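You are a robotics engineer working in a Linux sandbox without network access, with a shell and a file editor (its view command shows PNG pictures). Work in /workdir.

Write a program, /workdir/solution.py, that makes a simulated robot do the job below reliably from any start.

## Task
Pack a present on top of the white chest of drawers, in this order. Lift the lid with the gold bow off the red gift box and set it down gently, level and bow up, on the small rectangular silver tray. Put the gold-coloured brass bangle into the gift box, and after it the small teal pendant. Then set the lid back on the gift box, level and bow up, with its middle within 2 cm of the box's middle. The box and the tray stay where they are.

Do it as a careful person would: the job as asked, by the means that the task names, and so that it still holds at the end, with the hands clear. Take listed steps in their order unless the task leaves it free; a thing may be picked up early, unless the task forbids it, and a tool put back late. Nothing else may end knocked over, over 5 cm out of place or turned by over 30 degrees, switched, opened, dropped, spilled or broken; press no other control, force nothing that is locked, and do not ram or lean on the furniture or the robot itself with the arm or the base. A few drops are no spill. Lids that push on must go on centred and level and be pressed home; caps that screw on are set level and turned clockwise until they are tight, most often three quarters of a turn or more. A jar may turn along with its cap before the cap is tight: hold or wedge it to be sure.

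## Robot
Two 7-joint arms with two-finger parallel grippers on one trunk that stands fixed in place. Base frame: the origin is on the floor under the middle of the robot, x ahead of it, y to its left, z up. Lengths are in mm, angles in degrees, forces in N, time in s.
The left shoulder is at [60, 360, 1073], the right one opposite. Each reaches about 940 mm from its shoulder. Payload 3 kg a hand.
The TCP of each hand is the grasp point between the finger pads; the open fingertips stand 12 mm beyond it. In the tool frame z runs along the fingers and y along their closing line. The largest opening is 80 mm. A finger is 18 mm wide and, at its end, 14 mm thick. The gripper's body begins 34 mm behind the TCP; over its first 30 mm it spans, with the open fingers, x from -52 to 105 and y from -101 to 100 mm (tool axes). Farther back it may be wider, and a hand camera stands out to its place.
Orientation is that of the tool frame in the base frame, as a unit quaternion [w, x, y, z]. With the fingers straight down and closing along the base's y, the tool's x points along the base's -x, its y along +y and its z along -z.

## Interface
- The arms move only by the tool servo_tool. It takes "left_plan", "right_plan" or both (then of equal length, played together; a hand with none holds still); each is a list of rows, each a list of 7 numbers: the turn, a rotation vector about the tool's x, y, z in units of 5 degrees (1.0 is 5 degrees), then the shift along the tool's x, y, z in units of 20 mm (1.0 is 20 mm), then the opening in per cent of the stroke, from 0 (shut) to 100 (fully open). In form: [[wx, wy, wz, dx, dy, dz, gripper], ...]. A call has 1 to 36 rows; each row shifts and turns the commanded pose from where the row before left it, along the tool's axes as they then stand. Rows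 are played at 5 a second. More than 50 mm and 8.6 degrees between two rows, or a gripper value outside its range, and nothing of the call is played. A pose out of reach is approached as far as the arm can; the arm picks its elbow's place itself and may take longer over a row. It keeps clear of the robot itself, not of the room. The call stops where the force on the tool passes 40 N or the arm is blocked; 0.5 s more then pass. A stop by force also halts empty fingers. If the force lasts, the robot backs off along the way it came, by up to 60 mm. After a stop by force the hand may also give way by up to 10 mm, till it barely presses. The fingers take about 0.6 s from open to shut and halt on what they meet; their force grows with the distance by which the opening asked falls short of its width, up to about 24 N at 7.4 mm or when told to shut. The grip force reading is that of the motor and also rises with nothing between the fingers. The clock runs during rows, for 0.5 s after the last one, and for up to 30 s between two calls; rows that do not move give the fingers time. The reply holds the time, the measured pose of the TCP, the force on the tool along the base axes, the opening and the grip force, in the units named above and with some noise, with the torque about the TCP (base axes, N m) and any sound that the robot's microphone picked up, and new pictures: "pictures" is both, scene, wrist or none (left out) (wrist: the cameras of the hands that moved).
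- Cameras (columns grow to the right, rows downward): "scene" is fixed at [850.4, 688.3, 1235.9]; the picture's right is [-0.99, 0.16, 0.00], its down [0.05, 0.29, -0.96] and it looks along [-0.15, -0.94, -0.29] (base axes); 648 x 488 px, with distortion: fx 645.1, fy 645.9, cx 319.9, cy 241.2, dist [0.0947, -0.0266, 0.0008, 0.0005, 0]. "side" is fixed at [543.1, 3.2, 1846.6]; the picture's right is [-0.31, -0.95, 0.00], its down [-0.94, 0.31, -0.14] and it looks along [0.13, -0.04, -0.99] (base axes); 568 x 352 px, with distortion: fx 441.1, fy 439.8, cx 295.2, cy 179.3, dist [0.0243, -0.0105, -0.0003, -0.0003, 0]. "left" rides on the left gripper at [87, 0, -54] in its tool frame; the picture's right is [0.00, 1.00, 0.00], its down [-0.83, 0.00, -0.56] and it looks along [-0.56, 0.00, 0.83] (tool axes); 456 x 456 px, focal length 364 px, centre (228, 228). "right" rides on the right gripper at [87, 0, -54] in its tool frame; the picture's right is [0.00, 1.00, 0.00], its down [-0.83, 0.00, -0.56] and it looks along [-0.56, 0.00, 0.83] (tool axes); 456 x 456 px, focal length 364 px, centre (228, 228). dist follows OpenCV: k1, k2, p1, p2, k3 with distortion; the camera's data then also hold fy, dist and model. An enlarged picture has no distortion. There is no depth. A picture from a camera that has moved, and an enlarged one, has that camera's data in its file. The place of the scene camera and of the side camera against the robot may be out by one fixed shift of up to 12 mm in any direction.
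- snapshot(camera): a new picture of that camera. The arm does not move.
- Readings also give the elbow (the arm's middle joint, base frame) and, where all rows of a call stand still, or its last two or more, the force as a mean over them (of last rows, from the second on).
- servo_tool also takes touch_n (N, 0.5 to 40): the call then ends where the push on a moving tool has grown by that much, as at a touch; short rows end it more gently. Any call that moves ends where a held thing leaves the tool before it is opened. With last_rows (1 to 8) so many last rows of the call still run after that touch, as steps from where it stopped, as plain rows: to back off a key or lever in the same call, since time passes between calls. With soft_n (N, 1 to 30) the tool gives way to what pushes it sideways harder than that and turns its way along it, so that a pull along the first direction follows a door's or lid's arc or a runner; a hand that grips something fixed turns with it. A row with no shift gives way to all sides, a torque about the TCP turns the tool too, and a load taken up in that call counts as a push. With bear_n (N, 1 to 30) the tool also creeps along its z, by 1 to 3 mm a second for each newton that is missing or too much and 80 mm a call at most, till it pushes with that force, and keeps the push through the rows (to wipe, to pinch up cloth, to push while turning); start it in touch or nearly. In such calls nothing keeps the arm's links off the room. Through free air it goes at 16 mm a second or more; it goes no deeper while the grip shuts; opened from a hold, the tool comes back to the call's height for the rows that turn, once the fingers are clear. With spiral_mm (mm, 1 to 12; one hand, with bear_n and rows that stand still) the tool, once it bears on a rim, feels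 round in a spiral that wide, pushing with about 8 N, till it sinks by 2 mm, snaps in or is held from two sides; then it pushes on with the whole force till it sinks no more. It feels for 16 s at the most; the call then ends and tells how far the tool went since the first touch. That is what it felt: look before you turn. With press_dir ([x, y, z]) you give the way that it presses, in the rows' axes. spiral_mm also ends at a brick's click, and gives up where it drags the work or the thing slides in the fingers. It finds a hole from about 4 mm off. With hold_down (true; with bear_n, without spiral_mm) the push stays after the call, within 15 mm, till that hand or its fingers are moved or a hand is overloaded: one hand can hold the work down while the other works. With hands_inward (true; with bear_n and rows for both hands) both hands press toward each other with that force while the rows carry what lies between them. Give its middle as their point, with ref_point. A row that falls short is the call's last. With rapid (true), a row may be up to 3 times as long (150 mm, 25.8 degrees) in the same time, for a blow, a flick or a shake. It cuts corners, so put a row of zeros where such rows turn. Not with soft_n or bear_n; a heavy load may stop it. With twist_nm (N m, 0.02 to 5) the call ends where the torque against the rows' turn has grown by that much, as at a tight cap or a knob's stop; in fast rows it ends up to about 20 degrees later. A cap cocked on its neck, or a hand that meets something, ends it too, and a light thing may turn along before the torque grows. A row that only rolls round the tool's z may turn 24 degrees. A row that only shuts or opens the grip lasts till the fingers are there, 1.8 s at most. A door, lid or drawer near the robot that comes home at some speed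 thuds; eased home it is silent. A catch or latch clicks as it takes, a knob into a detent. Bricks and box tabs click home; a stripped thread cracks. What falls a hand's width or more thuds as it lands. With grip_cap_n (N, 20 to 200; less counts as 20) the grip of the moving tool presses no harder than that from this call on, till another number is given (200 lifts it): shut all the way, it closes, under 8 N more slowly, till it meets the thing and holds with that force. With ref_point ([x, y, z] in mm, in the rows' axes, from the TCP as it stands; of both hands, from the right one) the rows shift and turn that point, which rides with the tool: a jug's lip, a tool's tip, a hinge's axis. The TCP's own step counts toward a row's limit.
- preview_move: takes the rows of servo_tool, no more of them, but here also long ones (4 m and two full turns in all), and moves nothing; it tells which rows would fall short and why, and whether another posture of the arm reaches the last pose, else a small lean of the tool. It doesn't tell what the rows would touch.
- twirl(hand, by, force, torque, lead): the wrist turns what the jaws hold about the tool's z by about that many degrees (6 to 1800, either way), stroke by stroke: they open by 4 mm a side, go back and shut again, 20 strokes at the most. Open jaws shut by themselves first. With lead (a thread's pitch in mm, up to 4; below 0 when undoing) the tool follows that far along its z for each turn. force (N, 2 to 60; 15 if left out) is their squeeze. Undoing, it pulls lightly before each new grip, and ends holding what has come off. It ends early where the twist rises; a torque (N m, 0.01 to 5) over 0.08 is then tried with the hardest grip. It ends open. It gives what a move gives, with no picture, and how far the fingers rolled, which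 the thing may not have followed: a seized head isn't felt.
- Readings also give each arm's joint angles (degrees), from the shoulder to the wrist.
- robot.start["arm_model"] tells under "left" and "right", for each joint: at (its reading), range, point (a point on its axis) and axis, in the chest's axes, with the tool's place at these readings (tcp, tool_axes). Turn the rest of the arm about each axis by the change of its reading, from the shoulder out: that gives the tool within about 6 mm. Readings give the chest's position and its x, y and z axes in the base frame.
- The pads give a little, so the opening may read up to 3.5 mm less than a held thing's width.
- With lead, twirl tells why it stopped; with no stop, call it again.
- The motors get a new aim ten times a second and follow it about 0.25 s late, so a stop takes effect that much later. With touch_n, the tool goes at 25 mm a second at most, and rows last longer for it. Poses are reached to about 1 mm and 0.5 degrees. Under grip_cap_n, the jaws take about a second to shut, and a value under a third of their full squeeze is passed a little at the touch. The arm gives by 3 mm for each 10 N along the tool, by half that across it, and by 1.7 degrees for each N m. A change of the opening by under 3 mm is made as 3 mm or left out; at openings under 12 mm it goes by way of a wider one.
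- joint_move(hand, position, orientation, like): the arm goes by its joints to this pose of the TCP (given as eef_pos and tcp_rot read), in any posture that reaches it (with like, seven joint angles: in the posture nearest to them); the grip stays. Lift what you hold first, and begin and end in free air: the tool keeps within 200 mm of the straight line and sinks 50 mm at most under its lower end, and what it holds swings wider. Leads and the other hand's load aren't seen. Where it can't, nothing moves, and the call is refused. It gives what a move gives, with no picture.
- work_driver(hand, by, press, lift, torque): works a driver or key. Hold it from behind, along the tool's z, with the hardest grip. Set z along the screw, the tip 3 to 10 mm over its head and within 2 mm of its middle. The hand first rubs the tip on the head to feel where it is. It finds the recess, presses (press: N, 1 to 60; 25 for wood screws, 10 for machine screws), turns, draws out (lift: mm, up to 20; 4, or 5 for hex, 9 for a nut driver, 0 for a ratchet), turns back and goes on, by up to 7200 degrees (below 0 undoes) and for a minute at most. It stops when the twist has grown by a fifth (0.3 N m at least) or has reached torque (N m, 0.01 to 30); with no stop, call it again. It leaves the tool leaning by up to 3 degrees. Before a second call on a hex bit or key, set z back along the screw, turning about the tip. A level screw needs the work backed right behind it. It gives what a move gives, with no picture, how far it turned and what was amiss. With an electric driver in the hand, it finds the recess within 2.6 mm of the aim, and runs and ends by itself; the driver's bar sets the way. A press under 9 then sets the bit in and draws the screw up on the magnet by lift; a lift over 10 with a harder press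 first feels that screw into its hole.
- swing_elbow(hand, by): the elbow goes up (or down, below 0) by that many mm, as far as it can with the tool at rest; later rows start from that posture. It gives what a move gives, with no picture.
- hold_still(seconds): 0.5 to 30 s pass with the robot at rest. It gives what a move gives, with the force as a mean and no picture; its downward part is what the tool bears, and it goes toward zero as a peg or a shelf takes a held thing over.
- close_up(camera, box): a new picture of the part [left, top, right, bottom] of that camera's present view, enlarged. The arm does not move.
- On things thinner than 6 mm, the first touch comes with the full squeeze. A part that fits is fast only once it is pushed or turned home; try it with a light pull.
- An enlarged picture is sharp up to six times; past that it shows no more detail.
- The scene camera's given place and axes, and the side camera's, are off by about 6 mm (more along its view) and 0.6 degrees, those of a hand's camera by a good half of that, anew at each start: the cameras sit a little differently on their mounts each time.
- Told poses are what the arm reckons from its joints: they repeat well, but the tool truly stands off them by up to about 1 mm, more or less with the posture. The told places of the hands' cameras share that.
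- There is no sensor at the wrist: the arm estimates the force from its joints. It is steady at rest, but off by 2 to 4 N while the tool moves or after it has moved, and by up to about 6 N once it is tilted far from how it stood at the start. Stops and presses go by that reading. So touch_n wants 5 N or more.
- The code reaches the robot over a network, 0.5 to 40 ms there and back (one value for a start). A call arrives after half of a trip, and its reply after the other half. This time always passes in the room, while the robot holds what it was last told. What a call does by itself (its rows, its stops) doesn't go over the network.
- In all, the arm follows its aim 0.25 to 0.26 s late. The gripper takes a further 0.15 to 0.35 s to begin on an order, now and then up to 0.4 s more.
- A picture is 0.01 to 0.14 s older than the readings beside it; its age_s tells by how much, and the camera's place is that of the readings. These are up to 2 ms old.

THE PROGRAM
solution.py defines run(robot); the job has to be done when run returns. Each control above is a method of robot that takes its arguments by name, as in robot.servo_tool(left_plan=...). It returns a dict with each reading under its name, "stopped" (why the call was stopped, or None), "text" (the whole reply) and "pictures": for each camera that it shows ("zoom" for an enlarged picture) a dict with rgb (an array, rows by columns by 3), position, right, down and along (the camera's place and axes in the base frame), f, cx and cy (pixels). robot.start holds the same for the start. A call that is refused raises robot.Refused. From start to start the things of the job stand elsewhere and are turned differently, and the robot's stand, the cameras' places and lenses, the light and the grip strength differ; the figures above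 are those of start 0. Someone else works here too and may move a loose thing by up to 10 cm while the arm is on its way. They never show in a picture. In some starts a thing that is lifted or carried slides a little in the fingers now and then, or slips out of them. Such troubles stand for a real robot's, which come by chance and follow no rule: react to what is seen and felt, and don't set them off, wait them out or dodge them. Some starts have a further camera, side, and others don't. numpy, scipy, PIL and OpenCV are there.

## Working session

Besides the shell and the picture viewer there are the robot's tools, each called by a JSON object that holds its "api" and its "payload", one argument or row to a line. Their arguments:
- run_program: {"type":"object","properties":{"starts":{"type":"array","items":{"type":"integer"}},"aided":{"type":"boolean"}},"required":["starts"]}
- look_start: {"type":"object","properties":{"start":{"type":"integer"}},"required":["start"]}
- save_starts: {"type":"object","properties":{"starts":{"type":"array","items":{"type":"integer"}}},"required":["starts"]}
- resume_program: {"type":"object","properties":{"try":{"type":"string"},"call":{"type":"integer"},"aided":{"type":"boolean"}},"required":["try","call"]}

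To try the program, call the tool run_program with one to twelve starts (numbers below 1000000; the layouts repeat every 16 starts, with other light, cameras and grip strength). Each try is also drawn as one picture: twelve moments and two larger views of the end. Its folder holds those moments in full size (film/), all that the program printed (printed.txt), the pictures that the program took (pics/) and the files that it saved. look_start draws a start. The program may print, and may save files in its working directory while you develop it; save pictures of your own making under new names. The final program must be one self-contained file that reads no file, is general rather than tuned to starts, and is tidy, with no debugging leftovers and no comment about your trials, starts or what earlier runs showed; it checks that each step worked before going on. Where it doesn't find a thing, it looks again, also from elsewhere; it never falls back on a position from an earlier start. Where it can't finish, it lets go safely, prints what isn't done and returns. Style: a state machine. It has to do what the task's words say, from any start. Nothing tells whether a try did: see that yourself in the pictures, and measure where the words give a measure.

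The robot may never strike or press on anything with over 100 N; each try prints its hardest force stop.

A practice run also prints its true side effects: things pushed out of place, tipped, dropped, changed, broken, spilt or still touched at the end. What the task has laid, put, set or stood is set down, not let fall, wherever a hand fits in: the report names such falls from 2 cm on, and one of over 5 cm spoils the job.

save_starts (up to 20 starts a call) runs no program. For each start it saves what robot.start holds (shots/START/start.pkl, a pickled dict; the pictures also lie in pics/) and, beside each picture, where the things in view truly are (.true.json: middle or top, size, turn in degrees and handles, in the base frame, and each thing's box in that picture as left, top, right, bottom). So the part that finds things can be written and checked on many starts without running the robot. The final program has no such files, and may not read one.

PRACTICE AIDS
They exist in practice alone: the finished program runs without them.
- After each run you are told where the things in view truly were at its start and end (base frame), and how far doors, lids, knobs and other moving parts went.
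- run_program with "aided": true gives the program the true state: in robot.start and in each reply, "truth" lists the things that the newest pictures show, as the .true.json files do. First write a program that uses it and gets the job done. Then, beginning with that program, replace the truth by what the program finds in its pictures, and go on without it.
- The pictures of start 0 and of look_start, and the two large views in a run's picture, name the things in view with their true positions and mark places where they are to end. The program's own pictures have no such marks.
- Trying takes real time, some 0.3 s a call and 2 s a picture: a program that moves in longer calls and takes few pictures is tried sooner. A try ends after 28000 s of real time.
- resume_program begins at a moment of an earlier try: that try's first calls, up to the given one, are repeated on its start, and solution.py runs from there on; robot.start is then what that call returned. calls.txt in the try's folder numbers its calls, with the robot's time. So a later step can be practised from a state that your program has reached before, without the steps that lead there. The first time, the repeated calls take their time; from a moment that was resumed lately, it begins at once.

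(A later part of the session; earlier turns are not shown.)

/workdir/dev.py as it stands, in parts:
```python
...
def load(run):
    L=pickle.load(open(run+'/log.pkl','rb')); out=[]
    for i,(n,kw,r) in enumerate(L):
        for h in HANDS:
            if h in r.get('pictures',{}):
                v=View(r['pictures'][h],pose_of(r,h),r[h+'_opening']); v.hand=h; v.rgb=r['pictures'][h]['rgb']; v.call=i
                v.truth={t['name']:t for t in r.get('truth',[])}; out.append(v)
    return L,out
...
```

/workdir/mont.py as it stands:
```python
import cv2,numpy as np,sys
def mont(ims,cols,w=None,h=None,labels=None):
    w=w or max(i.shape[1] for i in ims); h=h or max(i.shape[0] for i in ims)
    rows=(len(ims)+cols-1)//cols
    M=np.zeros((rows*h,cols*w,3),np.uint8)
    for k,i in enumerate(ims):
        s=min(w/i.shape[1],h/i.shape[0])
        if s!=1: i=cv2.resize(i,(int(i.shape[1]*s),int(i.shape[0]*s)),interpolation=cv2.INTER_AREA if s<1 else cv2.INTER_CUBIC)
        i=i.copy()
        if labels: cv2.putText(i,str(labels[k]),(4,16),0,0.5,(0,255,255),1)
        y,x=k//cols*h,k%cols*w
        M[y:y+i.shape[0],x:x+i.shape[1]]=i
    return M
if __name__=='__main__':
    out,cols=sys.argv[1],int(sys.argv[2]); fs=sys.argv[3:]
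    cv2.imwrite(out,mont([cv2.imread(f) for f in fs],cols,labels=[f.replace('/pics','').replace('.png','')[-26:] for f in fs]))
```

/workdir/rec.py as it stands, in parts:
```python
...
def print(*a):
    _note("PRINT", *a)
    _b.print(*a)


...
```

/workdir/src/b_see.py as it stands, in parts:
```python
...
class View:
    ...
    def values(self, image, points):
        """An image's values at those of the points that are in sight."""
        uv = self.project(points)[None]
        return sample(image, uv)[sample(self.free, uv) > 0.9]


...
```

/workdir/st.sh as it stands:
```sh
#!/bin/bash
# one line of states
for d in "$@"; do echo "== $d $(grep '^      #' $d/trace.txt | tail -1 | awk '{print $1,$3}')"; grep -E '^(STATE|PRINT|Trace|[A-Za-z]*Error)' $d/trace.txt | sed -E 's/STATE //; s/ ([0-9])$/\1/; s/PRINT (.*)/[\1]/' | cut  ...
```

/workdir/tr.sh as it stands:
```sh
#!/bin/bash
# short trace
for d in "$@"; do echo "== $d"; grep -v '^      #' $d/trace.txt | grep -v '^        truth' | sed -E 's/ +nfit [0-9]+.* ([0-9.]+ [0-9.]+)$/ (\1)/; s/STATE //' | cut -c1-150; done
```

{"api": "run_program", "payload": {
  "starts": [17,31,22,28,23,30],
  "aided": true
}}

```text
start 17: the program ran to its end; ended at 243 s after 162 calls; force stops 0; side effects: none; picture: runs/010_start17/film.png
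truly, at the start (base frame, mm): box lid middle [907.0, -75.0, 892.0], turned -180.0 degrees; silver tray top [644.0, 74.0, 864.0], turned -37.0 degrees; brass bangle middle [984.0, -263.0, 868.0], turned 80.0 degrees; gift box middle [907.0, -75.0, 876.0], turned -180.0 degrees; teal resin pendant middle [620.0, -223.0, 863.0], turned 163.0 degrees; kitchen scale tare button middle [634.0, 225.0, 879.0], slid to -0.0 (shut 0.0, open 2.0); silver display tray middle [644.0, 74.0, 864.0], turned -37.0 degrees; kitchen scale middle [720.0, 280.0, 869.0], turned -90.0 degrees; rubber stamp middle [779.0, -300.0, 899.0], turned -90.0 degrees; ink pad middle [829.0, -420.0, 868.0], turned -90.0 degrees; pencil middle [933.0, -424.0, 949.0], turned -29.0 degrees
truly, at the end (base frame, mm): box lid middle [909.0, -78.0, 892.0], turned 179.0 degrees; silver tray top [644.0, 74.0, 864.0], turned -37.0 degrees; brass bangle middle [911.0, -76.0, 872.0], turned 74.0 degrees; gift box middle [910.0, -78.0, 876.0], turned 179.0 degrees; teal resin pendant middle [907.0, -79.0, 867.0], turned 134.0 degrees; kitchen scale tare button middle [634.0, 225.0, 879.0], slid to -0.0 (shut 0.0, open 2.0); kitchen scale middle [720.0, 280.0, 869.0], turned -90.0 degrees; rubber stamp middle [779.0, -300.0, 899.0], turned -90.0 degrees; ink pad middle [829.0, -420.0, 868.0], turned -90.0 degrees; pencil middle [933.0, -424.0, 949.0], turned -29.0 degrees; pen middle [936.0, -455.0, 935.0], turned 29.0 degrees
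truly, parts that move: kitchen scale tare button slides from 0 (shut) to 2 (open) mm: -0 at the start, -0 to -0 on the way, -0 at the end; bottom left small parts cabinet drawer slides from 0 (shut) to 125 (open) mm: 0 at the start, 0 to 0 on the way, 0 at the end; middle left small parts cabinet drawer slides from 0 (shut) to 125 (open) mm: 0 at the start, 0 to 0 on the way, 0 at the end; bottom right small parts cabinet drawer slides from 0 (shut) to 125 (open) mm: 0 at the start, 0 to 0 on the way, 0 at the end; middle right small parts cabinet drawer slides from 0 (shut) to 125 (open) mm: 0 at the start, 0 to 0 on the way, 0 at the end; bottom third small parts cabinet drawer slides from 0 (shut) to 125 (open) mm: 0 at the start, 0 to 0 on the way, 0 at the end; middle third small parts cabinet drawer slides from 0 (shut) to 125 (open) mm: 0 at the start, 0 to 0 on the way, 0 at the end; top left small parts cabinet drawer slides from 0 (shut) to 125 (open) mm: 0 at the start, 0 to 0 on the way, 0 at the end
Setback: the lid stopped short of its seat
The present is packed.

start 31: the program ran to its end; ended at 256 s after 176 calls; force stops 0; side effects: none; picture: runs/010_start31/film.png
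truly, at the start (base frame, mm): box lid middle [848.0, -75.0, 892.0], turned 180.0 degrees; silver tray top [644.0, 58.0, 864.0], turned 56.0 degrees; brass bangle middle [954.0, -328.0, 868.0], turned 112.0 degrees; gift box middle [848.0, -75.0, 876.0], turned 180.0 degrees; teal resin pendant middle [631.0, -100.0, 863.0], turned 10.0 degrees; rubber stamp middle [719.0, -300.0, 899.0], turned -90.0 degrees; ink pad middle [769.0, -420.0, 868.0], turned -90.0 degrees; kitchen scale tare button middle [634.0, 225.0, 879.0], slid to -0.0 (shut 0.0, open 2.0); pencil middle [933.0, -424.0, 949.0], turned -29.0 degrees; kitchen scale middle [720.0, 280.0, 869.0], turned -90.0 degrees; silver display tray middle [644.0, 58.0, 864.0], turned 56.0 degrees; bottom right small parts cabinet drawer middle [965.0, -196.0, 1160.0], slid to 0.0 (shut 0.0, open 125.0); pen middle [936.0, -455.0, 935.0], turned 29.0 degrees; middle right small parts cabinet drawer middle [965.0, -196.0, 1257.0], slid to 0.0 (shut 0.0, open 125.0); marker pen middle [962.0, -423.0, 931.0], turned 17.0 degrees; pen middle [959.0, -468.0, 935.0], turned 91.0 degrees
truly, at the end (base frame, mm): box lid middle [848.0, -77.0, 892.0], turned 176.0 degrees; silver tray top [644.0, 58.0, 864.0], turned 56.0 degrees; brass bangle middle [850.0, -75.0, 872.0], turned 111.0 degrees; gift box middle [849.0, -77.0, 876.0], turned 176.0 degrees; teal resin pendant middle [846.0, -73.0, 867.0], turned 52.0 degrees; rubber stamp middle [719.0, -300.0, 899.0], turned -90.0 degrees; ink pad middle [769.0, -420.0, 868.0], turned -90.0 degrees; kitchen scale tare button middle [634.0, 225.0, 879.0], slid to -0.0 (shut 0.0, open 2.0); kitchen scale middle [720.0, 280.0, 869.0], turned -90.0 degrees; pencil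 middle [933.0, -424.0, 949.0], turned -29.0 degrees; pen middle [936.0, -455.0, 935.0], turned 29.0 degrees
truly, parts that move: kitchen scale tare button slides from 0 (shut) to 2 (open) mm: -0 at the start, -0 to -0 on the way, -0 at the end; bottom right small parts cabinet drawer slides from 0 (shut) to 125 (open) mm: 0 at the start, 0 to 0 on the way, 0 at the end; middle right small parts cabinet drawer slides from 0 (shut) to 125 (open) mm: 0 at the start, 0 to 0 on the way, 0 at the end; bottom third small parts cabinet drawer slides from 0 (shut) to 125 (open) mm: 0 at the start, 0 to 0 on the way, 0 at the end; top right small parts cabinet drawer slides from 0 (shut) to 125 (open) mm: 0 at the start, 0 to 0 on the way, 0 at the end; middle third small parts cabinet drawer slides from 0 (shut) to 125 (open) mm: 0 at the start, 0 to 0 on the way, 0 at the end; middle left small parts cabinet drawer slides from 0 (shut) to 125 (open) mm: 0 at the start, 0 to 0 on the way, 0 at the end; bottom left small parts cabinet drawer slides from 0 (shut) to 125 (open) mm: 0 at the start, 0 to 0 on the way, 0 at the end
Setback: stopped in row 3 (right hand): the held thing left the tool; the commanded pose is now the measured one
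Lost the lid
The present is packed.

start 22: the program ran to its end; ended at 261 s after 177 calls; force stops 0; side effects: none; picture: runs/010_start22/film.png
truly, at the start (base frame, mm): box lid middle [807.0, -25.0, 892.0], turned 180.0 degrees; silver tray top [889.0, 117.0, 864.0], turned 101.0 degrees; brass bangle middle [937.0, -270.0, 868.0], turned -102.0 degrees; gift box middle [807.0, -25.0, 876.0], turned 180.0 degrees; teal resin pendant middle [630.0, 21.0, 863.0], turned 42.0 degrees; rubber stamp middle [679.0, -250.0, 899.0], turned -90.0 degrees; ink pad middle [729.0, -370.0, 868.0], turned -90.0 degrees; kitchen scale tare button middle [584.0, 275.0, 879.0], slid to -0.0 (shut 0.0, open 2.0); bottom right small parts cabinet drawer middle [915.0, -145.0, 1160.0], slid to 0.0 (shut 0.0, open 125.0); middle left small parts cabinet drawer middle [915.0, 146.0, 1257.0], slid to 0.0 (shut 0.0, open 125.0); bottom left small parts cabinet drawer middle [915.0, 146.0, 1160.0], slid to 0.0 (shut 0.0, open 125.0); middle right small parts cabinet drawer middle [915.0, -145.0, 1257.0], slid to 0.0 (shut 0.0, open 125.0); middle second small parts cabinet drawer middle [915.0, 49.0, 1257.0], slid to 0.0 (shut 0.0, open 125.0); kitchen scale middle [670.0, 330.0, 869.0], turned -90.0 degrees; top left small parts cabinet drawer middle [915.0, 146.0, 1354.0], slid to 0.0 (shut 0.0, open 125.0); bottom second small parts cabinet drawer middle [915.0, 49.0, 1160.0], slid to 0.0 (shut 0.0, open 125.0)
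truly, at the end (base frame, mm): box lid middle [807.0, -25.0, 892.0], turned 177.0 degrees; silver tray top [889.0, 117.0, 864.0], turned 100.0 degrees; brass bangle middle [807.0, -23.0, 872.0], turned -87.0 degrees; gift box middle [806.0, -25.0, 876.0], turned 176.0 degrees; teal resin pendant middle [802.0, -22.0, 867.0], turned 60.0 degrees; kitchen scale middle [670.0, 330.0, 869.0], turned -90.0 degrees; kitchen scale tare button middle [584.0, 275.0, 879.0], slid to -0.0 (shut 0.0, open 2.0); ink pad middle [729.0, -370.0, 868.0], turned -90.0 degrees; rubber stamp middle [679.0, -250.0, 899.0], turned -90.0 degrees; pencil middle [883.0, -374.0, 949.0], turned -29.0 degrees; pen middle [886.0, -405.0, 935.0], turned 29.0 degrees; pen middle [909.0, -418.0, 935.0], turned 91.0 degrees; marker pen middle [913.0, -373.0, 931.0], turned 17.0 degrees; pencil middle [938.0, -405.0, 949.0], turned 150.0 degrees; pen pot middle [911.0, -390.0, 909.0], turned -90.0 degrees; pen middle [935.0, -376.0, 935.0], turned -152.0 degrees
truly, parts that move: kitchen scale tare button slides from 0 (shut) to 2 (open) mm: -0 at the start, -0 to -0 on the way, -0 at the end; bottom right small parts cabinet drawer slides from 0 (shut) to 125 (open) mm: 0 at the start, 0 to 0 on the way, 0 at the end; middle left small parts cabinet drawer slides from 0 (shut) to 125 (open) mm: 0 at the start, 0 to 0 on the way, 0 at the end; bottom left small parts cabinet drawer slides from 0 (shut) to 125 (open) mm: 0 at the start, 0 to 0 on the way, 0 at the end; middle right small parts cabinet drawer slides from 0 (shut) to 125 (open) mm: 0 at the start, 0 to 0 on the way, 0 at the end; middle second small parts cabinet drawer slides from 0 (shut) to 125 (open) mm: 0 at the start, 0 to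 0 on the way, 0 at the end; top left small parts cabinet drawer slides from 0 (shut) to 125 (open) mm: 0 at the start, 0 to 0 on the way, 0 at the end; bottom second small parts cabinet drawer slides from 0 (shut) to 125 (open) mm: 0 at the start, 0 to 0 on the way, 0 at the end
Setback: stopped in row 3 (left hand): the held thing left the tool; the commanded pose is now the measured one
Lost the lid
Setback: no clear way
The present is packed.

start 28: the program ran to its end; ended at 261 s after 183 calls; force stops 0; side effects: none; picture: runs/010_start28/film.png
truly, at the start (base frame, mm): box lid middle [820.0, -25.0, 892.0], turned 180.0 degrees; silver tray top [730.0, 165.0, 864.0], turned 177.0 degrees; brass bangle middle [588.0, -105.0, 868.0], turned -130.0 degrees; gift box middle [820.0, -25.0, 876.0], turned 180.0 degrees; teal resin pendant middle [940.0, -170.0, 863.0], turned 34.0 degrees; kitchen scale tare button middle [584.0, 275.0, 879.0], slid to -0.0 (shut 0.0, open 2.0); rubber stamp middle [691.0, -250.0, 899.0], turned -90.0 degrees; silver display tray middle [730.0, 165.0, 864.0], turned 177.0 degrees; kitchen scale middle [670.0, 330.0, 869.0], turned -90.0 degrees; silver hook clasp middle [877.0, 152.0, 1230.0], turned -100.0 degrees; bottom right small parts cabinet drawer middle [915.0, -146.0, 1160.0], slid to 0.0 (shut 0.0, open 125.0); middle right small parts cabinet drawer middle [915.0, -146.0, 1257.0], slid to 0.0 (shut 0.0, open 125.0); bottom left small parts cabinet drawer middle [915.0, 145.0, 1160.0], slid to 0.0 (shut 0.0, open 125.0); middle left small parts cabinet drawer middle [915.0, 145.0, 1257.0], slid to 0.0 (shut 0.0, open 125.0); bottom second small parts cabinet drawer middle [915.0,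 48.0, 1160.0], slid to 0.0 (shut 0.0, open 125.0); ink pad middle [741.0, -370.0, 868.0], turned -90.0 degrees
truly, at the end (base frame, mm): box lid middle [819.0, -25.0, 892.0], turned 180.0 degrees; silver tray top [730.0, 165.0, 864.0], turned 177.0 degrees; brass bangle middle [819.0, -25.0, 872.0], turned -132.0 degrees; gift box middle [819.0, -26.0, 876.0], turned 180.0 degrees; teal resin pendant middle [817.0, -23.0, 867.0], turned 50.0 degrees; kitchen scale middle [670.0, 330.0, 869.0], turned -90.0 degrees; kitchen scale tare button middle [584.0, 275.0, 879.0], slid to -0.0 (shut 0.0, open 2.0); ink pad middle [741.0, -370.0, 868.0], turned -90.0 degrees; rubber stamp middle [691.0, -250.0, 899.0], turned -90.0 degrees; pencil middle [883.0, -374.0, 949.0], turned -29.0 degrees; pen middle [886.0, -405.0, 935.0], turned 29.0 degrees; pen middle [909.0, -418.0, 935.0], turned 91.0 degrees; marker pen middle [913.0, -373.0, 931.0], turned 17.0 degrees; pencil middle [938.0, -406.0, 949.0], turned 150.0 degrees; pen pot middle [910.0, -390.0, 909.0], turned -90.0 degrees; pen middle [935.0, -376.0, 935.0], turned -152.0 degrees
truly, parts that move: kitchen scale tare button slides from 0 (shut) to 2 (open) mm: -0 at the start, -0 to -0 on the way, -0 at the end; bottom right small parts cabinet drawer slides from 0 (shut) to 125 (open) mm: 0 at the start, 0 to 0 on the way, 0 at the end; middle right small parts cabinet drawer slides from 0 (shut) to 125 (open) mm: 0 at the start, 0 to 0 on the way, 0 at the end; bottom left small parts cabinet drawer slides from 0 (shut) to 125 (open) mm: 0 at the start, 0 to 0 on the way, 0 at the end; middle left small parts cabinet drawer slides from 0 (shut) to 125 (open) mm: 0 at the start, 0 to 0 on the way, 0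 at the end; bottom second small parts cabinet drawer slides from 0 (shut) to 125 (open) mm: 0 at the start, 0 to 0 on the way, 0 at the end; top left small parts cabinet drawer slides from 0 (shut) to 125 (open) mm: 0 at the start, 0 to 0 on the way, 0 at the end; middle second small parts cabinet drawer slides from 0 (shut) to 125 (open) mm: 0 at the start, 0 to 0 on the way, 0 at the end
Setback: stopped in row 7 (right hand): the held thing left the tool; the commanded pose is now the measured one
Lost the lid
No clear way to take the lid
The present is packed.

start 23: the program ran to its end; ended at 217 s after 142 calls; force stops 0; side effects: none; picture: runs/010_start23/film.png
truly, at the start (base frame, mm): box lid middle [853.0, -125.0, 892.0], turned -180.0 degrees; silver tray top [675.0, -78.0, 864.0], turned -5.0 degrees; brass bangle middle [856.0, -277.0, 868.0], turned 55.0 degrees; gift box middle [853.0, -125.0, 876.0], turned -180.0 degrees; teal resin pendant middle [633.0, -179.0, 863.0], turned -166.0 degrees; kitchen scale tare button middle [634.0, 175.0, 879.0], slid to -0.0 (shut 0.0, open 2.0); kitchen scale middle [720.0, 230.0, 869.0], turned -90.0 degrees; rubber stamp middle [724.0, -350.0, 899.0], turned -90.0 degrees; silver display tray middle [675.0, -78.0, 864.0], turned -5.0 degrees; ink pad middle [774.0, -470.0, 868.0], turned -90.0 degrees
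truly, at the end (base frame, mm): box lid middle [854.0, -125.0, 892.0], turned 178.0 degrees; silver tray top [675.0, -78.0, 864.0], turned -5.0 degrees; brass bangle middle [851.0, -124.0, 872.0], turned 100.0 degrees; gift box middle [854.0, -125.0, 876.0], turned 179.0 degrees; teal resin pendant middle [854.0, -125.0, 867.0], turned -86.0 degrees; rubber stamp middle [724.0, -350.0, 899.0], turned -90.0 degrees; ink pad middle [774.0, -470.0, 868.0], turned -90.0 degrees; kitchen scale middle [720.0, 230.0, 869.0], turned -90.0 degrees; kitchen scale tare button middle [634.0, 175.0, 879.0], slid to -0.0 (shut 0.0, open 2.0)
truly, parts that move: kitchen scale tare button slides from 0 (shut) to 2 (open) mm: -0 at the start, -0 to -0 on the way, -0 at the end; bottom right small parts cabinet drawer slides from 0 (shut) to 125 (open) mm: 0 at the start, 0 to 0 on the way, 0 at the end; middle right small parts cabinet drawer slides from 0 (shut) to 125 (open) mm: 0 at the start, 0 to 0 on the way, 0 at the end; bottom third small parts cabinet drawer slides from 0 (shut) to 125 (open) mm: 0 at the start, 0 to 0 on the way, 0 at the end; middle third small parts cabinet drawer slides from 0 (shut) to 125 (open) mm: 0 at the start, 0 to 0 on the way, 0 at the end; top right small parts cabinet drawer slides from 0 (shut) to 125 (open) mm: 0 at the start, 0 to 0 on the way, 0 at the end; top third small parts cabinet drawer slides from 0 (shut) to 125 (open) mm: 0 at the start, 0 to 0 on the way, 0 at the end; middle left small parts cabinet drawer slides from 0 (shut) to 125 (open) mm: 0 at the start, 0 to 0 on the way, 0 at the end
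The present is packed.

start 30: the program ran to its end; ended at 195 s after 132 calls; force stops 0; side effects: none; picture: runs/010_start30/film.png
truly, at the start (base frame, mm): box lid middle [849.0, 13.0, 892.0], turned 180.0 degrees; silver tray top [756.0, 163.0, 864.0], turned 90.0 degrees; brass bangle middle [872.0, 118.0, 868.0], turned 1.0 degrees; gift box middle [849.0, 13.0, 876.0], turned 180.0 degrees; teal resin pendant middle [701.0, -43.0, 863.0], turned 17.0 degrees; kitchen scale tare button middle [684.0, 275.0, 879.0], slid to -0.0 (shut 0.0, open 2.0); silver display tray middle [756.0, 163.0, 864.0], turned 90.0 degrees; kitchen scale middle [770.0, 330.0, 869.0], turned -90.0 degrees; rubber stamp middle [720.0, -212.0, 899.0], turned -90.0 degrees; ink pad middle [770.0, -332.0, 868.0], turned -90.0 degrees
truly, at the end (base frame, mm): box lid middle [849.0, 13.0, 892.0], turned 175.0 degrees; silver tray top [756.0, 163.0, 864.0], turned 90.0 degrees; brass bangle middle [851.0, 12.0, 872.0], turned -34.0 degrees; gift box middle [850.0, 14.0, 876.0], turned 175.0 degrees; teal resin pendant middle [847.0, 15.0, 867.0], turned 48.0 degrees; kitchen scale tare button middle [684.0, 275.0, 879.0], slid to -0.0 (shut 0.0, open 2.0); ink pad middle [770.0, -332.0, 868.0], turned -90.0 degrees; kitchen scale middle [770.0, 330.0, 869.0], turned -90.0 degrees; rubber stamp middle [720.0, -212.0, 899.0], turned -90.0 degrees
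truly, parts that move: kitchen scale tare button slides from 0 (shut) to 2 (open) mm: -0 at the start, -0 to -0 on the way, -0 at the end; middle left small parts cabinet drawer slides from 0 (shut) to 125 (open) mm: 0 at the start, 0 to 0 on the way, 0 at the end; bottom left small parts cabinet drawer slides from 0 (shut) to 125 (open) mm: 0 at the start, 0 to 0 on the way, 0 at the end; middle second small parts cabinet drawer slides from 0 (shut) to 125 (open) mm: 0 at the start, 0 to 0 on the way, 0 at the end; bottom second small parts cabinet drawer slides from 0 (shut) to 125 (open) mm: 0 at the start, 0 to 0 on the way, 0 at the end; middle third small parts cabinet drawer slides from 0 (shut) to 125 (open) mm: 0 at the start, 0 to 0 on the way, 0 at the end; bottom third small parts cabinet drawer slides from 0 (shut) to 125 (open) mm: 0 at the start, 0 to 0 on the way, 0 at the end; top third small parts cabinet drawer slides from 0 (shut) to 125 (open) mm: 0 at the start, 0 to 0 on the way, 0 at the end
The present is packed.
```

```bash
cd /workdir && ./st.sh runs/010*; cat > ev.py <<'E'
import pickle,sys,numpy as np
# truth timeline: print changes of things between pictures
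for run in sys.argv[1:]:
    L=pickle.load(open(run+'/log.pkl','rb')); last={}; print('==',run)
    for i,(n,kw,r) in enumerate(L):
        out=[]
        for t in r.get('truth',[]) if r.get('pictures') else []:
            if 'centre' in t and 'yaw' in t and 'cabinet' not in t['name'] and 'drawer' not in t['name']:
                k=t['name'].split()[-1]; s=(*t['centre'],t['yaw'],t.get('tilt',0))
                if k in last and (np.abs(np.subtract(s[:3],last[k][:3])).max()>1.5 or abs((s[3]-last[k][3]+180)%360-180)>1.5 or abs(s[4]-last[k][4])>1.5): out.append('%s %s'%(k,[int(x) for x in s])); last[k]=s
                last.setdefault(k,s)
        if out: print(i,'; '.join(out))
E
python3 ev.py runs/010_start31 runs/010_start28 runs/010_start30
```

```text
== runs/010_start17 #162 t=243
survey0 OK0 choose0 approach1 draw_nearer1 OK1 choose1 approach2 OK2 choose2 approach3 grasp3 carry3 set_down3 [Setback: the lid stopped short of its seat] recover3 carry3 set_down3 check3 choose3 finish3 [The present is packed.] 
== runs/010_start22 #177 t=261
survey0 OK0 choose0 approach1 draw_nearer1 OK1 OK2 choose2 approach3 grasp3 [Setback: stopped in row 3 (left hand): the held thing left the tool; the commanded pose is now the measured o recover3 [Lost the lid] search3 OK3 choose3 finish3 [Setback: no clear way] recover3 search3 choose3 finish3 [The present is packed.] 
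== runs/010_start23 #142 t=216
survey0 OK0 choose0 approach1 OK1 OK2 OK3 choose3 finish3 [The present is packed.] 
== runs/010_start28 #183 t=261
survey0 OK0 OK1 OK2 choose2 approach3 grasp3 carry3 [Setback: stopped in row 7 (right hand): the held thing left the tool; the commanded pose is now the measured  recover3 [Lost the lid] search3 choose3 approach3 choose3 [No clear way to take the lid] survey3 OK3 choose3 finish3 [The present is packed.] 
== runs/010_start30 #132 t=195
survey0 OK0 OK1 OK2 OK3 choose3 finish3 [The present is packed.] 
== runs/010_start31 #176 t=256
survey0 OK0 choose0 approach1 draw_nearer1 OK1 OK2 choose2 approach3 grasp3 carry3 set_down3 [Setback: stopped in row 3 (right hand): the held thing left the tool; the commanded pose is now the measured  recover3 [Lost the lid] search3 OK3 choose3 finish3 [The present is packed.] 
== runs/010_start31
0 pen [962, -423, 931, 17, 90]; pen [959, -468, 935, 91, 96]
7 pen [936, -455, 935, 29, 83]
15 pen [959, -468, 935, 91, 96]; pen [962, -423, 931, 17, 90]
32 lid [850, -76, 926, -180, 1]
35 lid [563, 6, 927, -149, 0]
38 lid [644, 55, 914, -149, 1]; card [970, 340, 860, 180, 0]
46 lid [645, 56, 895, -149, 0]; card [970, 200, 860, 180, 0]
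50 pen [985, -426, 935, -152, 91]; pen [936, -455, 935, 29, 83]; pencil [988, -456, 949, 150, 96]; pen [959, -468, 935, 91, 96]
53 pen [962, -423, 931, 17, 90]; pencil [933, -424, 949, -29, 83]; pen [985, -426, 935, -152, 91]; pen [936, -455, 935, 29, 83]; pencil [988, -456, 949, 150, 96]; pen [959, -468, 935, 91, 96]
63 bangle [863, -303, 868, 114, 0]; pencil [933, -424, 949, -29, 83]; pen [936, -455, 935, 29, 83]; pen [962, -423, 931, 17, 90]; pen [985, -426, 935, -152, 91]; pen [959, -468, 935, 91, 97]; pencil [988, -456, 949, 150, 96]
66 pencil [933, -424, 949, -29, 83]; pen [962, -423, 931, 17, 90]; pen [936, -455, 935, 29, 83]; pen [985, -426, 935, -152, 91]; pen [959, -468, 935, 91, 97]; pencil [988, -456, 949, 150, 96]
71 bangle [862, -302, 888, 114, 0]; pencil [933, -424, 949, -29, 83]; pen [962, -423, 931, 17, 90]; pen [936, -455, 935, 29, 83]; pen [985, -426, 935, -152, 91]; pen [959, -468, 935, 91, 97]; pencil [988, -456, 949, 150, 96]
75 bangle [772, -96, 920, 114, 0]
78 bangle [849, -76, 908, 114, 1]; pencil [933, -424, 949, -29, 83]
86 bangle [849, -76, 872, 114, 0]; box [849, -77, 876, 179, 0]
99 pendant [631, -100, 883, 10, 0]
103 pendant [787, -80, 914, 59, 0]
106 pendant [845, -75, 902, 69, 0]
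116 pendant [846, -73, 867, 55, 0]
124 card [970, 340, 860, 180, 0]
129 lid [645, 56, 915, -148, 1]; card [970, 200, 860, 180, 0]; card [970, 340, 860, 180, 0]
133 lid [755, -77, 922, -180, 3]
137 lid [847, -77, 925, 179, 5]; card [970, 200, 860, 180, 0]
139 lid [830, -77, 901, 179, 22]
158 lid [831, -77, 923, 174, 22]; bangle [850, -75, 872, 112, 0]; box [849, -77, 876, 177, 0]; pendant [846, -73, 867, 52, 0]
162 lid [755, -85, 938, 179, 0]
165 lid [848, -77, 926, 177, 0]
173 lid [848, -77, 892, 176, 0]
== runs/010_start28
7 pen [909, -418, 935, 91, 96]
15 pen [886, -405, 935, 29, 83]; pen [909, -418, 935, 91, 96]; pencil [938, -406, 949, 150, 96]; pen [913, -373, 931, 17, 90]
17 pencil [883, -374, 949, -29, 83]
33 lid [820, -26, 926, 178, 0]
36 lid [659, 103, 926, -144, 0]; card [920, 390, 860, 180, 0]
39 lid [733, 163, 916, -144, 1]; card [920, 250, 860, 180, 0]; card [920, 390, 860, 180, 0]
47 lid [733, 163, 895, -144, 0]; card [920, 250, 860, 180, 0]; card [920, 390, 860, 180, 0]
51 pen [886, -405, 935, 29, 83]
54 pen [913, -373, 931, 17, 90]
59 bangle [588, -106, 888, -130, 0]
63 bangle [746, -56, 922, -130, 1]
66 bangle [820, -26, 909, -130, 1]; card [920, 250, 860, 180, 0]
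74 bangle [821, -25, 872, -132, 0]
78 pen [935, -376, 935, -152, 91]; pen [886, -405, 935, 29, 83]; pencil [938, -406, 949, 150, 96]; pen [909, -418, 935, 91, 96]
81 pen [913, -373, 931, 17, 90]; pen [935, -376, 935, -152, 91]; pencil [883, -374, 949, -29, 83]; pencil [938, -406, 949, 150, 96]; pen [886, -405, 935, 29, 83]; pen [909, -418, 935, 91, 96]
87 pendant [939, -170, 883, 34, 0]; pen [913, -373, 931, 17, 90]; pen [935, -376, 935, -152, 91]; pencil [883, -374, 949, -29, 83]; pencil [938, -406, 949, 150, 96]; pen [886, -405, 935, 29, 83]; pen [909, -418, 935, 91, 96]
90 pendant [759, -37, 912, 60, 0]
93 pendant [817, -23, 901, 51, 0]; pencil [883, -374, 949, -29, 83]
103 pendant [817, -23, 867, 50, 0]
108 card [920, 390, 860, 180, 0]
111 card [920, 250, 860, 180, 0]; card [920, 390, 860, 180, 0]
116 lid [733, 164, 916, -144, 1]; card [920, 250, 860, 180, 0]; card [920, 390, 860, 180, 0]
119 lid [728, 70, 891, -162, 5]; card [920, 250, 860, 180, 0]
139 pen [886, -405, 935, 29, 83]; pen [909, -418, 935, 91, 96]
147 pen [886, -405, 935, 29, 83]; pen [909, -418, 935, 91, 96]; pencil [938, -406, 949, 150, 96]; pen [913, -373, 931, 17, 90]
149 pencil [883, -374, 949, -29, 83]
164 lid [730, 71, 912, -162, 5]
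168 lid [725, -29, 938, 179, 0]
171 lid [820, -26, 926, -180, 0]
179 lid [819, -25, 892, 180, 0]; bangle [819, -25, 872, -132, 0]
== runs/010_start30
32 lid [849, 12, 926, 175, 0]; box [850, 12, 876, 175, 0]
35 lid [667, 188, 926, 158, 1]
38 lid [758, 161, 914, 157, 1]
46 lid [758, 159, 895, 158, 0]
58 bangle [872, 117, 888, 1, 0]
62 bangle [776, 44, 921, -37, 0]
65 bangle [850, 12, 908, -34, 1]
73 bangle [851, 12, 872, -33, 0]; box [850, 14, 876, 175, 0]
85 pendant [702, -43, 879, 17, 0]
89 pendant [789, 31, 913, 47, 0]
92 pendant [848, 16, 900, 47, 0]
102 pendant [848, 15, 867, 48, 0]
115 lid [759, 158, 915, 158, 1]
119 lid [755, 20, 938, 175, 1]
122 lid [850, 14, 926, 175, 0]
130 lid [849, 13, 892, 175, 0]
```

```bash
cd /workdir && for s in 31 22 28; do grep -B7 -A3 'left the tool; the' runs/010_start$s/trace.txt | grep -v truth | head -12| cut -c1-170; echo; done; ./tr.sh runs/010_start28 | sed -n 1,45p
```

```text
STATE set_down 3
      #134 r t=205 n=1 [752.4, -78.0, 966.2] op 15.0 F[1, 1, 0] q[19, 33, 5, 94, -18, 36, -145] 
      #135 r t=206 n=5 [843.9, -76.9, 964.6] op 15.0 F[0, 2, 1] q[18, 50, 5, 65, -17, 45, -149] 
      #136 r t=207 n=1 [845.2, -77.8, 965.6] op 15.0 F[1, 2, 1] q[18, 50, 5, 65, -17, 45, -149] 
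      #137 r t=208 n=1 [845.2, -77.9, 965.7] op 15.0 F[1, 2, 1] q[18, 50, 5, 65, -17, 45, -149] PIC 
    still_held True held [-23.8   0.2  61.8]   nfit 1 [847.3, -78.2, 899.6] yaw -0.7 tilt 4.4 1.00 0.41
      #138 r t=209 n=3 [842.2, -76.1, 966.7] op 0.0 F[0, 0, -1] q[20, 47, 2, 71, -17, 38, -147] STOP stopped in row 3 (right hand): the held thing left the tool; the comm
PRINT Setback: stopped in row 3 (right hand): the held thing left the tool; the commanded pose is now the measured one
STATE recover 3
      #139 r t=210 n=1 [842.6, -75.9, 966.6] op 0.0 F[0, -1, 0] q[20, 48, 2, 71, -17, 38, -147] PIC 

      #131 l t=200 n=1 [891.4, 115.0, 938.6] op 38.0 F[0, -1, -1] q[22, 54, -7, 72, 6, 12, -179] PIC 
    locate lid -> [894.2, 114.0, 869.0] yaw -14.1 tilt 0.0   nfit 2 [894.6, 113.7, 869.0] yaw -14.2 tilt 1.5 0.86 0.43 | [894.2, 114.0, 869.3] yaw -14.1 tilt 0.0 0.87 0.4
STATE grasp 3
      #132 l t=200 n=1 [891.5, 115.3, 938.6] op 38.0 F[0, -1, 0] q[22, 54, -7, 72, 6, 12, -179] 
      #133 l t=204 n=13 [891.7, 113.8, 919.8] op 38.0 F[0, 0, 1] q[23, 56, -8, 71, 9, 11, -181] 
      #134 l t=205 n=2 [891.7, 113.8, 920.3] op 15.2 F[0, 0, 2] q[23, 56, -8, 71, 9, 11, -181] 
      #135 l t=206 n=3 [891.3, 114.0, 939.7] op 0.0 F[1, -1, 0] q[23, 54, -8, 72, 8, 13, -180] STOP stopped in row 3 (left hand): the held thing left the tool; the comman
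PRINT Setback: stopped in row 3 (left hand): the held thing left the tool; the commanded pose is now the measured one
STATE recover 3
      #136 l t=207 n=1 [891.3, 114.0, 939.8] op 0.0 F[2, -1, 0] q[23, 54, -8, 72, 8, 13, -180] PIC 

      #114 r t=169 n=2 [731.9, 162.6, 919.2] op 17.4 F[1, 2, -1] q[26, 58, 20, 62, -24, 38, -168] 
      #115 r t=170 n=3 [731.8, 162.5, 939.8] op 15.6 F[-1, 0, -2] q[26, 56, 20, 62, -24, 40, -168] 
      #116 r t=171 n=1 [731.8, 162.7, 939.7] op 15.6 F[-1, 0, -2] q[26, 56, 20, 62, -24, 40, -168] PIC 
    still_held True held [-18.3  -0.2  46.7]   nfit 1 [734.2, 164.7, 889.6] yaw 35.9 tilt 0.8 1.00 0.68
STATE carry 3
      #117 r t=172 n=2 [731.6, 161.8, 961.9] op 15.6 F[-2, 1, -2] q[25, 54, 21, 62, -24, 42, -168] 
      #118 r t=174 n=10 [725.9, 41.2, 961.5] op 0.0 F[-2, 0, 0] q[23, 37, 10, 89, -25, 32, -145] STOP stopped in row 7 (right hand): the held thing left the tool; the com
PRINT Setback: stopped in row 7 (right hand): the held thing left the tool; the commanded pose is now the measured one
STATE recover 3
      #119 r t=174 n=1 [725.8, 41.6, 961.5] op 0.0 F[-2, 0, 0] q[23, 37, 10, 89, -25, 32, -145] PIC 

== runs/010_start28
survey 0
    locate tray -> [734.0, 164.0, 860.0] yaw -4.0 tilt 0.0   nfit 0 
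    locate lid -> [821.6, -26.0, 867.4] yaw -0.0 tilt 0.7 (0.68 1.00)
    locate bangle -> [589.9, -105.6, 860.0] yaw 0.0 tilt 0.0 (0.73 1.00)
    locate pendant -> [943.6, -173.3, 860.0] yaw 126.8 tilt 0.0 (0.93 1.00)
choose 0
    plan lid right score 29 lean 25 head 1
approach 0
    locate lid -> [821.4, -25.1, 866.0] yaw 0.0 tilt 0.0 (0.79 1.00)
    locate lid -> [821.1, -25.4, 866.0] yaw -0.0 tilt 0.0 (0.79 0.73)
grasp 0
    still_held True held [-19.8   0.7  48.1] (0.95 0.40)
carry 0
    still_held True held [-19.7   0.7  48.1] (1.00 0.66)
set_down 0
    still_held True held [-19.6   0.7  48.1] (1.00 0.65)
check 0
    locate lid -> [733.6, 163.4, 869.0] yaw 35.6 tilt 0.0 (0.77 1.00)
choose 0
    plan bangle right score 31 lean 20 head 23
approach 1
    locate bangle -> [589.2, -104.8, 860.0] yaw -0.0 tilt 0.0 (0.85 1.00)
    locate bangle -> [589.2, -104.9, 860.0] yaw -0.0 tilt 0.0 (0.96 0.70)
grasp 1
    still_held True held [-6.2  0.  19.6] (0.97 0.50)
carry 1
    still_held True held [-6.2  0.  19.7] (0.96 0.51)
    locate box -> [821.0, -25.5, 860.0] yaw -0.3 tilt 0.0 (1.00 0.67)
set_down 1
    still_held True held [-6.   0.1 19.8] (0.98 0.50)
check 1
    locate box -> [821.2, -25.2, 860.0] yaw -0.3 tilt 0.0 (1.00 1.00)
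    locate bangle -> [822.3, -24.8, 864.0] yaw -0.3 tilt 0.0 (0.90 1.00)
    locate bangle -> [822.3, -24.8, 864.0] yaw -0.3 tilt 0.0 (0.89 1.00)
choose 1
    plan pendant right score 2 lean 45 head -8
approach 2
    locate pendant -> [943.3, -173.6, 860.0] yaw 126.2 tilt 0.0 (1.00 1.00)
    locate pendant -> [943.7, -173.8, 860.0] yaw 123.4 tilt 0.0 (1.00 1.00)
grasp 2
    still_held True held [-9.5  0.   9.5] (1.00 0.73)
carry 2
    still_held True held [-9.8  0.1  9.8] (1.00 0.74)
    locate box -> [821.1, -25.4, 860.0] yaw -0.2 tilt 0.0 (1.00 0.94)
```

```bash
cd /workdir && for s in 010_start31 010_start22 010_start17 010_start23 010_start30; do echo == $s; awk '/^STATE grasp [03]/{p=1} /^STATE (check|search)/{p=0} p' runs/$s/trace.txt | grep -v truth | sed -E 's/ +#([0-9]+) . t=[0-9]+ n=[0-9]+ \[[^]]* ([0-9.]+)\] op ([0-9.]+).*/#\1 z\2 o\3/; s/ +still_held True held (\[[^]]*\]).*tilt ([0-9.]+) ([0-9.]+).*/HELD\1 t\2/; s/STATE (.*)/\n\1:/' | tr '\n' ' ' | sed 's/  */ /g; s/grasp 3/\ngrasp 3/g' | cut -c1-900; echo; done
```

```text
== 010_start31
 grasp 0: #28 z950.5 o37.9 #29 z915.2 o37.9 #30 z915.1 o15.6 #31 z949.5 o15.6 #32 z949.3 o15.6 HELD[-14.5 -0.3 46.9] t0.5 carry 0: #33 z950.7 o15.6 #34 z949.6 o15.5 #35 z949.6 o15.6 HELD[-14.4 -0.5 46.2] t0.8 set_down 0: #36 z949.2 o15.5 #37 z937.2 o15.5 #38 z936.8 o15.5 HELD[-14.3 -0.4 46.8] t1.2 #39 z938.0 o15.5 #40 z918.0 o15.5 #41 z917.9 o37.6 #42 z938.5 o37.6 
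grasp 3: #125 z939.3 o37.9 #126 z919.5 o37.9 #127 z919.5 o15.5 #128 z938.8 o15.5 #129 z938.8 o15.5 HELD[-14.4 -0.1 47.8] t0.5 carry 3: #130 z961.9 o15.0 #131 z961.7 o15.0 #132 z961.8 o15.0 #133 z961.7 o15.0 HELD[-20.1 0.1 62.7] t2.3 locate box -> [850.3, -77.6, 860.0] yaw -0.5 tilt 0.0 nfit 2 [850.3, -77.6, 860.4] yaw -0.5 tilt 0.0 0.99 0.57 | [850.3, -77.6, 860.4] yaw -0.5 tilt 0.0 0.99 0.57 locate bangle -> [852.0, -75.9, 864.0] yaw -0.5 tilt 0.0 nfit 2 [851.2, -75.7, 866.8] yaw -0.2 tilt 3.7 0.93 0.69 | [852.0, -75.9, 864.4] yaw -0.8 tilt 0.0 0.89 0.69 locate pendant -> [851.0, -75.7, 864.0] yaw 145.7 tilt 0.0 nfit 2 [850.5, -75.7, 866.0] yaw 146.4 tilt 0.0 1.00 1.00 | [851.0, -75.7, 864.2] yaw 145.7 tilt 0.0 0.98 1.00 set_down 3: #134 z966.2 o15.0 #135 z964.6 o15.0 #136 z965.6 o15.0 #137 z965.7 o15.0 HELD[-23.8 0.2 61.8] t4.4 #138 z966.7 o0.0 PRINT Setback: stopped in row 3 (right ha
grasp 3: #154 z946.3 o38.1 #155 z924.5 o38.1 #156 z924.8 o17.5 #157 z946.2 o17.3 #158 z946.2 o17.3 HELD[-16.2 0.4 48. ] t22.5 carry 3: #159 z962.9 o17.3 #160 z962.8 o17.2 #161 z962.5 o17.2 #162 z962.3 o17.2 HELD[-16.2 0.3 48. ] t0.1 locate box -> [850.3, -77.4, 860.0] yaw -3.3 tilt 0.0 nfit 2 [850.3, -77.4, 860.4] yaw -3.3 tilt 0.0 1.00 0.57 | [850.3, -77.4, 860.4] yaw -3.3 tilt 0.0 1.00 0.57 locate bangle -> [851.0, -75.6, 867.4] yaw -0.5 tilt 4.4 nfit 2 [851.0, -75.6, 867.4] yaw 0.9 tilt 4.4 0.89 0.68 | [852.5, -75.2, 907.4] yaw -3.7 tilt 0.0 0.24 0.52 locate pendant -> [850.6, -75.5, 866.0] yaw 145.2 tilt 0.0 nfit 2 [850.6, -75.5, 866.0] yaw 145.2 tilt 0.0 0.97 1.00 | [850.1, -75.7, 907.5] yaw 148.1 tilt 0.0 0.00 0.75 set_down 3: #163 z962.2 o17.2 #164 z950.6 o17.2 #165 z950.8 o17.2 HELD[-16.2 0.3 48.1] t0.3 #166 z950.9 o17.2 #167 z916.4 o17.2 #168 z916.3 o38.2 #169 z950.4 o38.2 

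== 010_start22
 grasp 0: #28 z950.4 o38.4 #29 z914.8 o38.4 #30 z914.9 o17.2 #31 z949.7 o17.2 #32 z949.4 o17.2 HELD[-29.6 0.2 39. ] t0.8 carry 0: #33 z948.8 o17.2 #34 z948.4 o17.2 #35 z948.2 o17.2 HELD[-29.4 0.1 39. ] t0.3 set_down 0: #36 z938.7 o17.2 #37 z937.3 o17.2 #38 z937.3 o17.2 HELD[-29.5 0.1 39.1] t0.4 #39 z938.4 o17.2 #40 z918.5 o17.2 #41 z918.3 o38.0 #42 z937.8 o38.0 
grasp 3: #132 z938.6 o38.0 #133 z919.8 o38.0 #134 z920.3 o15.2 #135 z939.7 o0.0 PRINT Setback: stopped in row 3 (left hand): the held thing left the tool; the commanded pose is now the measured one recover 3: #136 z939.8 o0.0 still_held False held [-32.5 -0.9 39.7] nfit 0 PRINT Lost the lid #137 z939.7 o38.0 #138 z949.4 o38.0 
grasp 3: #150 z938.6 o38.4 #151 z917.2 o38.4 #152 z917.5 o17.2 #153 z937.9 o17.2 #154 z937.8 o17.2 HELD[-29.4 0.2 38.6] t0.6 carry 3: #155 z938.5 o17.2 #156 z961.1 o17.2 #157 z959.4 o17.2 #158 z959.6 o17.2 HELD[-29.4 0.2 38.7] t0.3 locate box -> [808.3, -25.1, 860.0] yaw -3.9 tilt 0.0 nfit 2 [808.3, -25.1, 860.8] yaw -3.9 tilt 0.0 1.00 0.76 | [808.3, -25.1, 860.8] yaw -3.9 tilt 0.0 1.00 0.76 locate bangle -> [809.5, -22.9, 864.0] yaw 9.1 tilt 0.0 nfit 2 [809.2, -22.9, 865.4] yaw 7.2 tilt 0.3 0.98 0.98 | [809.5, -22.9, 864.7] yaw 6.9 tilt 0.0 0.97 0.98 locate pendant -> [807.9, -23.5, 864.0] yaw 151.3 tilt 0.0 nfit 2 [806.2, -23.6, 869.0] yaw 150.7 tilt 0.0 1.00 1.00 | [807.9, -23.5, 864.1] yaw 151.3 tilt 0.0 1.00 1.00 set_down 3: #159 z959.9 o17.2 #160 z947.7 o17.2 #161 z947.9 o17.2 HELD[-29.3 0.2 38.7] t0.3 #162 z949.2 o17.2 #163 z914.8 o17.2 #164 z914.5 o38.4 #165 z947.9 o38.4 

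== 010_start17
 grasp 0: #29 z950.0 o38.3 #30 z915.6 o38.3 #31 z915.4 o15.3 #32 z949.6 o15.3 #33 z949.7 o15.3 HELD[-23.9 0.4 43.8] t0.2 carry 0: #34 z949.6 o15.1 #35 z948.6 o15.1 #36 z948.6 o15.1 HELD[-23.5 0.2 43.8] t0.3 set_down 0: #37 z949.7 o15.1 #38 z937.7 o15.1 #39 z937.7 o15.1 HELD[-23.6 0.4 43.7] t0.4 #40 z938.6 o15.1 #41 z918.2 o15.1 #42 z918.2 o38.2 #43 z938.2 o38.2 
grasp 3: #129 z939.0 o38.0 #130 z918.7 o38.0 #131 z918.9 o15.1 #132 z938.0 o15.1 #133 z937.9 o15.1 HELD[-27.8 0.3 41.9] t0.3 carry 3: #134 z962.0 o15.1 #135 z962.9 o15.1 #136 z961.6 o15.1 #137 z961.7 o15.1 HELD[-28.1 0.2 41.8] t0.2 locate box -> [910.4, -78.3, 860.0] yaw -1.4 tilt 0.0 nfit 2 [910.4, -78.3, 859.7] yaw -1.4 tilt 0.0 1.00 0.79 | [910.4, -78.3, 859.7] yaw -1.4 tilt 0.0 1.00 0.79 locate bangle -> [912.1, -76.2, 864.0] yaw -9.3 tilt 0.0 nfit 2 [911.7, -76.1, 864.1] yaw -11.3 tilt 1.8 0.97 1.00 | [912.1, -76.2, 863.5] yaw -16.4 tilt 0.0 0.99 1.00 locate pendant -> [910.5, -75.8, 864.0] yaw -136.6 tilt 0.0 nfit 2 [909.9, -75.9, 865.9] yaw -134.6 tilt 0.0 1.00 1.00 | [910.5, -75.8, 864.1] yaw -136.6 tilt 0.0 1.00 1.00 set_down 3: #138 z950.2 o15.1 #139 z949.9 o15.1 #140 z950.0 o15.1 HELD[-28.1 0.2 41.9] t0.4 #141 z950.1 o15.1 #142 z941.3 o15.1 PRINT Setback: the lid stopped short

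== 010_start23
 grasp 0: #28 z950.1 o37.7 #29 z916.6 o37.7 #30 z916.6 o15.6 #31 z950.7 o15.6 #32 z950.4 o15.6 HELD[-14.7 -0.1 49.1] t0.7 carry 0: #33 z951.5 o15.6 #34 z952.0 o15.6 #35 z952.1 o15.6 HELD[-14.7 -0.2 49.1] t0.2 set_down 0: #36 z952.7 o15.6 #37 z939.2 o15.6 #38 z939.4 o15.6 HELD[-14.8 -0.2 49.1] t0.5 #39 z940.1 o15.6 #40 z919.9 o15.6 #41 z919.9 o38.5 #42 z939.6 o38.5 
grasp 3: #120 z939.4 o37.7 #121 z919.4 o37.7 #122 z919.4 o17.4 #123 z939.9 o17.4 #124 z939.8 o17.4 HELD[-16.3 0.8 48.3] t0.4 carry 3: #125 z963.0 o17.4 #126 z963.4 o17.4 #127 z961.8 o17.4 #128 z961.9 o17.4 HELD[-16.3 0.9 48.3] t0.3 locate box -> [854.4, -124.6, 860.0] yaw -1.4 tilt 0.0 nfit 2 [854.4, -124.6, 859.6] yaw -1.4 tilt 0.0 1.00 0.57 | [854.4, -124.6, 859.6] yaw -1.4 tilt 0.0 1.00 0.57 locate bangle -> [852.0, -124.2, 864.0] yaw 35.8 tilt 0.0 nfit 2 [851.7, -124.2, 864.8] yaw 35.8 tilt 2.8 0.94 0.75 | [852.0, -124.2, 864.1] yaw 38.6 tilt 0.0 0.92 0.74 locate pendant -> [851.1, -124.8, 864.0] yaw 6.4 tilt 0.0 nfit 2 [850.7, -124.8, 866.1] yaw 4.1 tilt 0.0 0.97 1.00 | [851.1, -124.8, 864.2] yaw 1.4 tilt 0.0 0.98 1.00 set_down 3: #129 z962.6 o17.4 #130 z950.2 o17.4 #131 z950.2 o17.4 HELD[-16.3 0.8 48.3] t0.4 #132 z951.4 o17.4 #133 z916.2 o17.4 #134 z916.1 o38.5 #135 z950.6 o38.5 

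== 010_start30
 grasp 0: #28 z949.8 o38.1 #29 z916.6 o38.1 #30 z916.7 o17.1 #31 z950.5 o17.1 #32 z950.4 o17.1 HELD[-24.1 0.5 45.2] t0.6 carry 0: #33 z951.2 o17.1 #34 z951.1 o17.1 #35 z951.1 o17.1 HELD[-23.9 0.5 44.9] t0.2 set_down 0: #36 z952.0 o17.1 #37 z938.8 o17.1 #38 z938.9 o17.1 HELD[-24. 0.4 45. ] t0.2 #39 z939.9 o17.1 #40 z919.8 o17.1 #41 z919.7 o38.1 #42 z939.8 o38.1 
grasp 3: #111 z939.5 o38.6 #112 z918.7 o38.6 #113 z918.5 o15.4 #114 z938.5 o15.4 #115 z938.3 o15.4 HELD[-18. -0.3 46. ] t1.0 carry 3: #116 z961.8 o15.4 #117 z960.8 o15.4 #118 z961.1 o15.4 #119 z961.3 o15.4 HELD[-18. -0.2 46.1] t0.3 locate box -> [851.0, 14.0, 860.0] yaw -4.9 tilt 0.0 nfit 2 [851.0, 14.0, 859.7] yaw -4.9 tilt 0.0 1.00 0.66 | [851.0, 14.0, 859.7] yaw -4.9 tilt 0.0 1.00 0.66 locate bangle -> [852.3, 12.4, 864.0] yaw -34.5 tilt 0.0 nfit 2 [852.1, 12.4, 864.5] yaw -34.8 tilt 1.6 0.96 0.92 | [852.3, 12.4, 863.8] yaw -32.2 tilt 0.0 0.94 0.92 locate pendant -> [851.1, 12.8, 864.0] yaw 140.5 tilt 0.0 nfit 2 [850.6, 12.8, 866.3] yaw 135.0 tilt 0.0 1.00 1.00 | [851.1, 12.8, 864.2] yaw 135.5 tilt 0.0 0.96 1.00 set_down 3: #120 z961.5 o15.4 #121 z949.4 o15.4 #122 z949.5 o15.4 HELD[-18.1 -0.2 46.3] t0.2 #123 z949.6 o15.4 #124 z914.9 o15.4 #125 z914.9 o38.4 #126 z948.9 o38.4 
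```

```bash
cd /workdir && cat > pic.py <<'E'
import pickle,sys,cv2,numpy as np
from mont import mont
# pic.py cols scale crop run:call ...
cols,sc=int(sys.argv[1]),float(sys.argv[2]); crop=eval(sys.argv[3]); ims=[];C={}
for a in sys.argv[4:]:
    run,c=a.split(':'); L=C.setdefault(run,None) or pickle.load(open('runs/%s/log.pkl'%run,'rb')); C[run]=L
    P=L[int(c)][2]['pictures']; im=list(P.values())[0]['rgb'][...,::-1]
    if crop: im=im[crop[1]:crop[3],crop[0]:crop[2]]
    ims.append(cv2.resize(np.ascontiguousarray(im),None,fx=sc,fy=sc,interpolation=cv2.INTER_CUBIC))
cv2.imwrite('v/a.png',mont(ims,cols,labels=[a[-12:] for a in sys.argv[4:]]))
E
python3 pic.py 4 2.2 '(128,250,328,456)' 010_start31:32 010_start31:129 010_start31:133 010_start31:137 010_start31:158 010_start22:32 010_start17:133 010_start28:116
```

```text
(no output)
```

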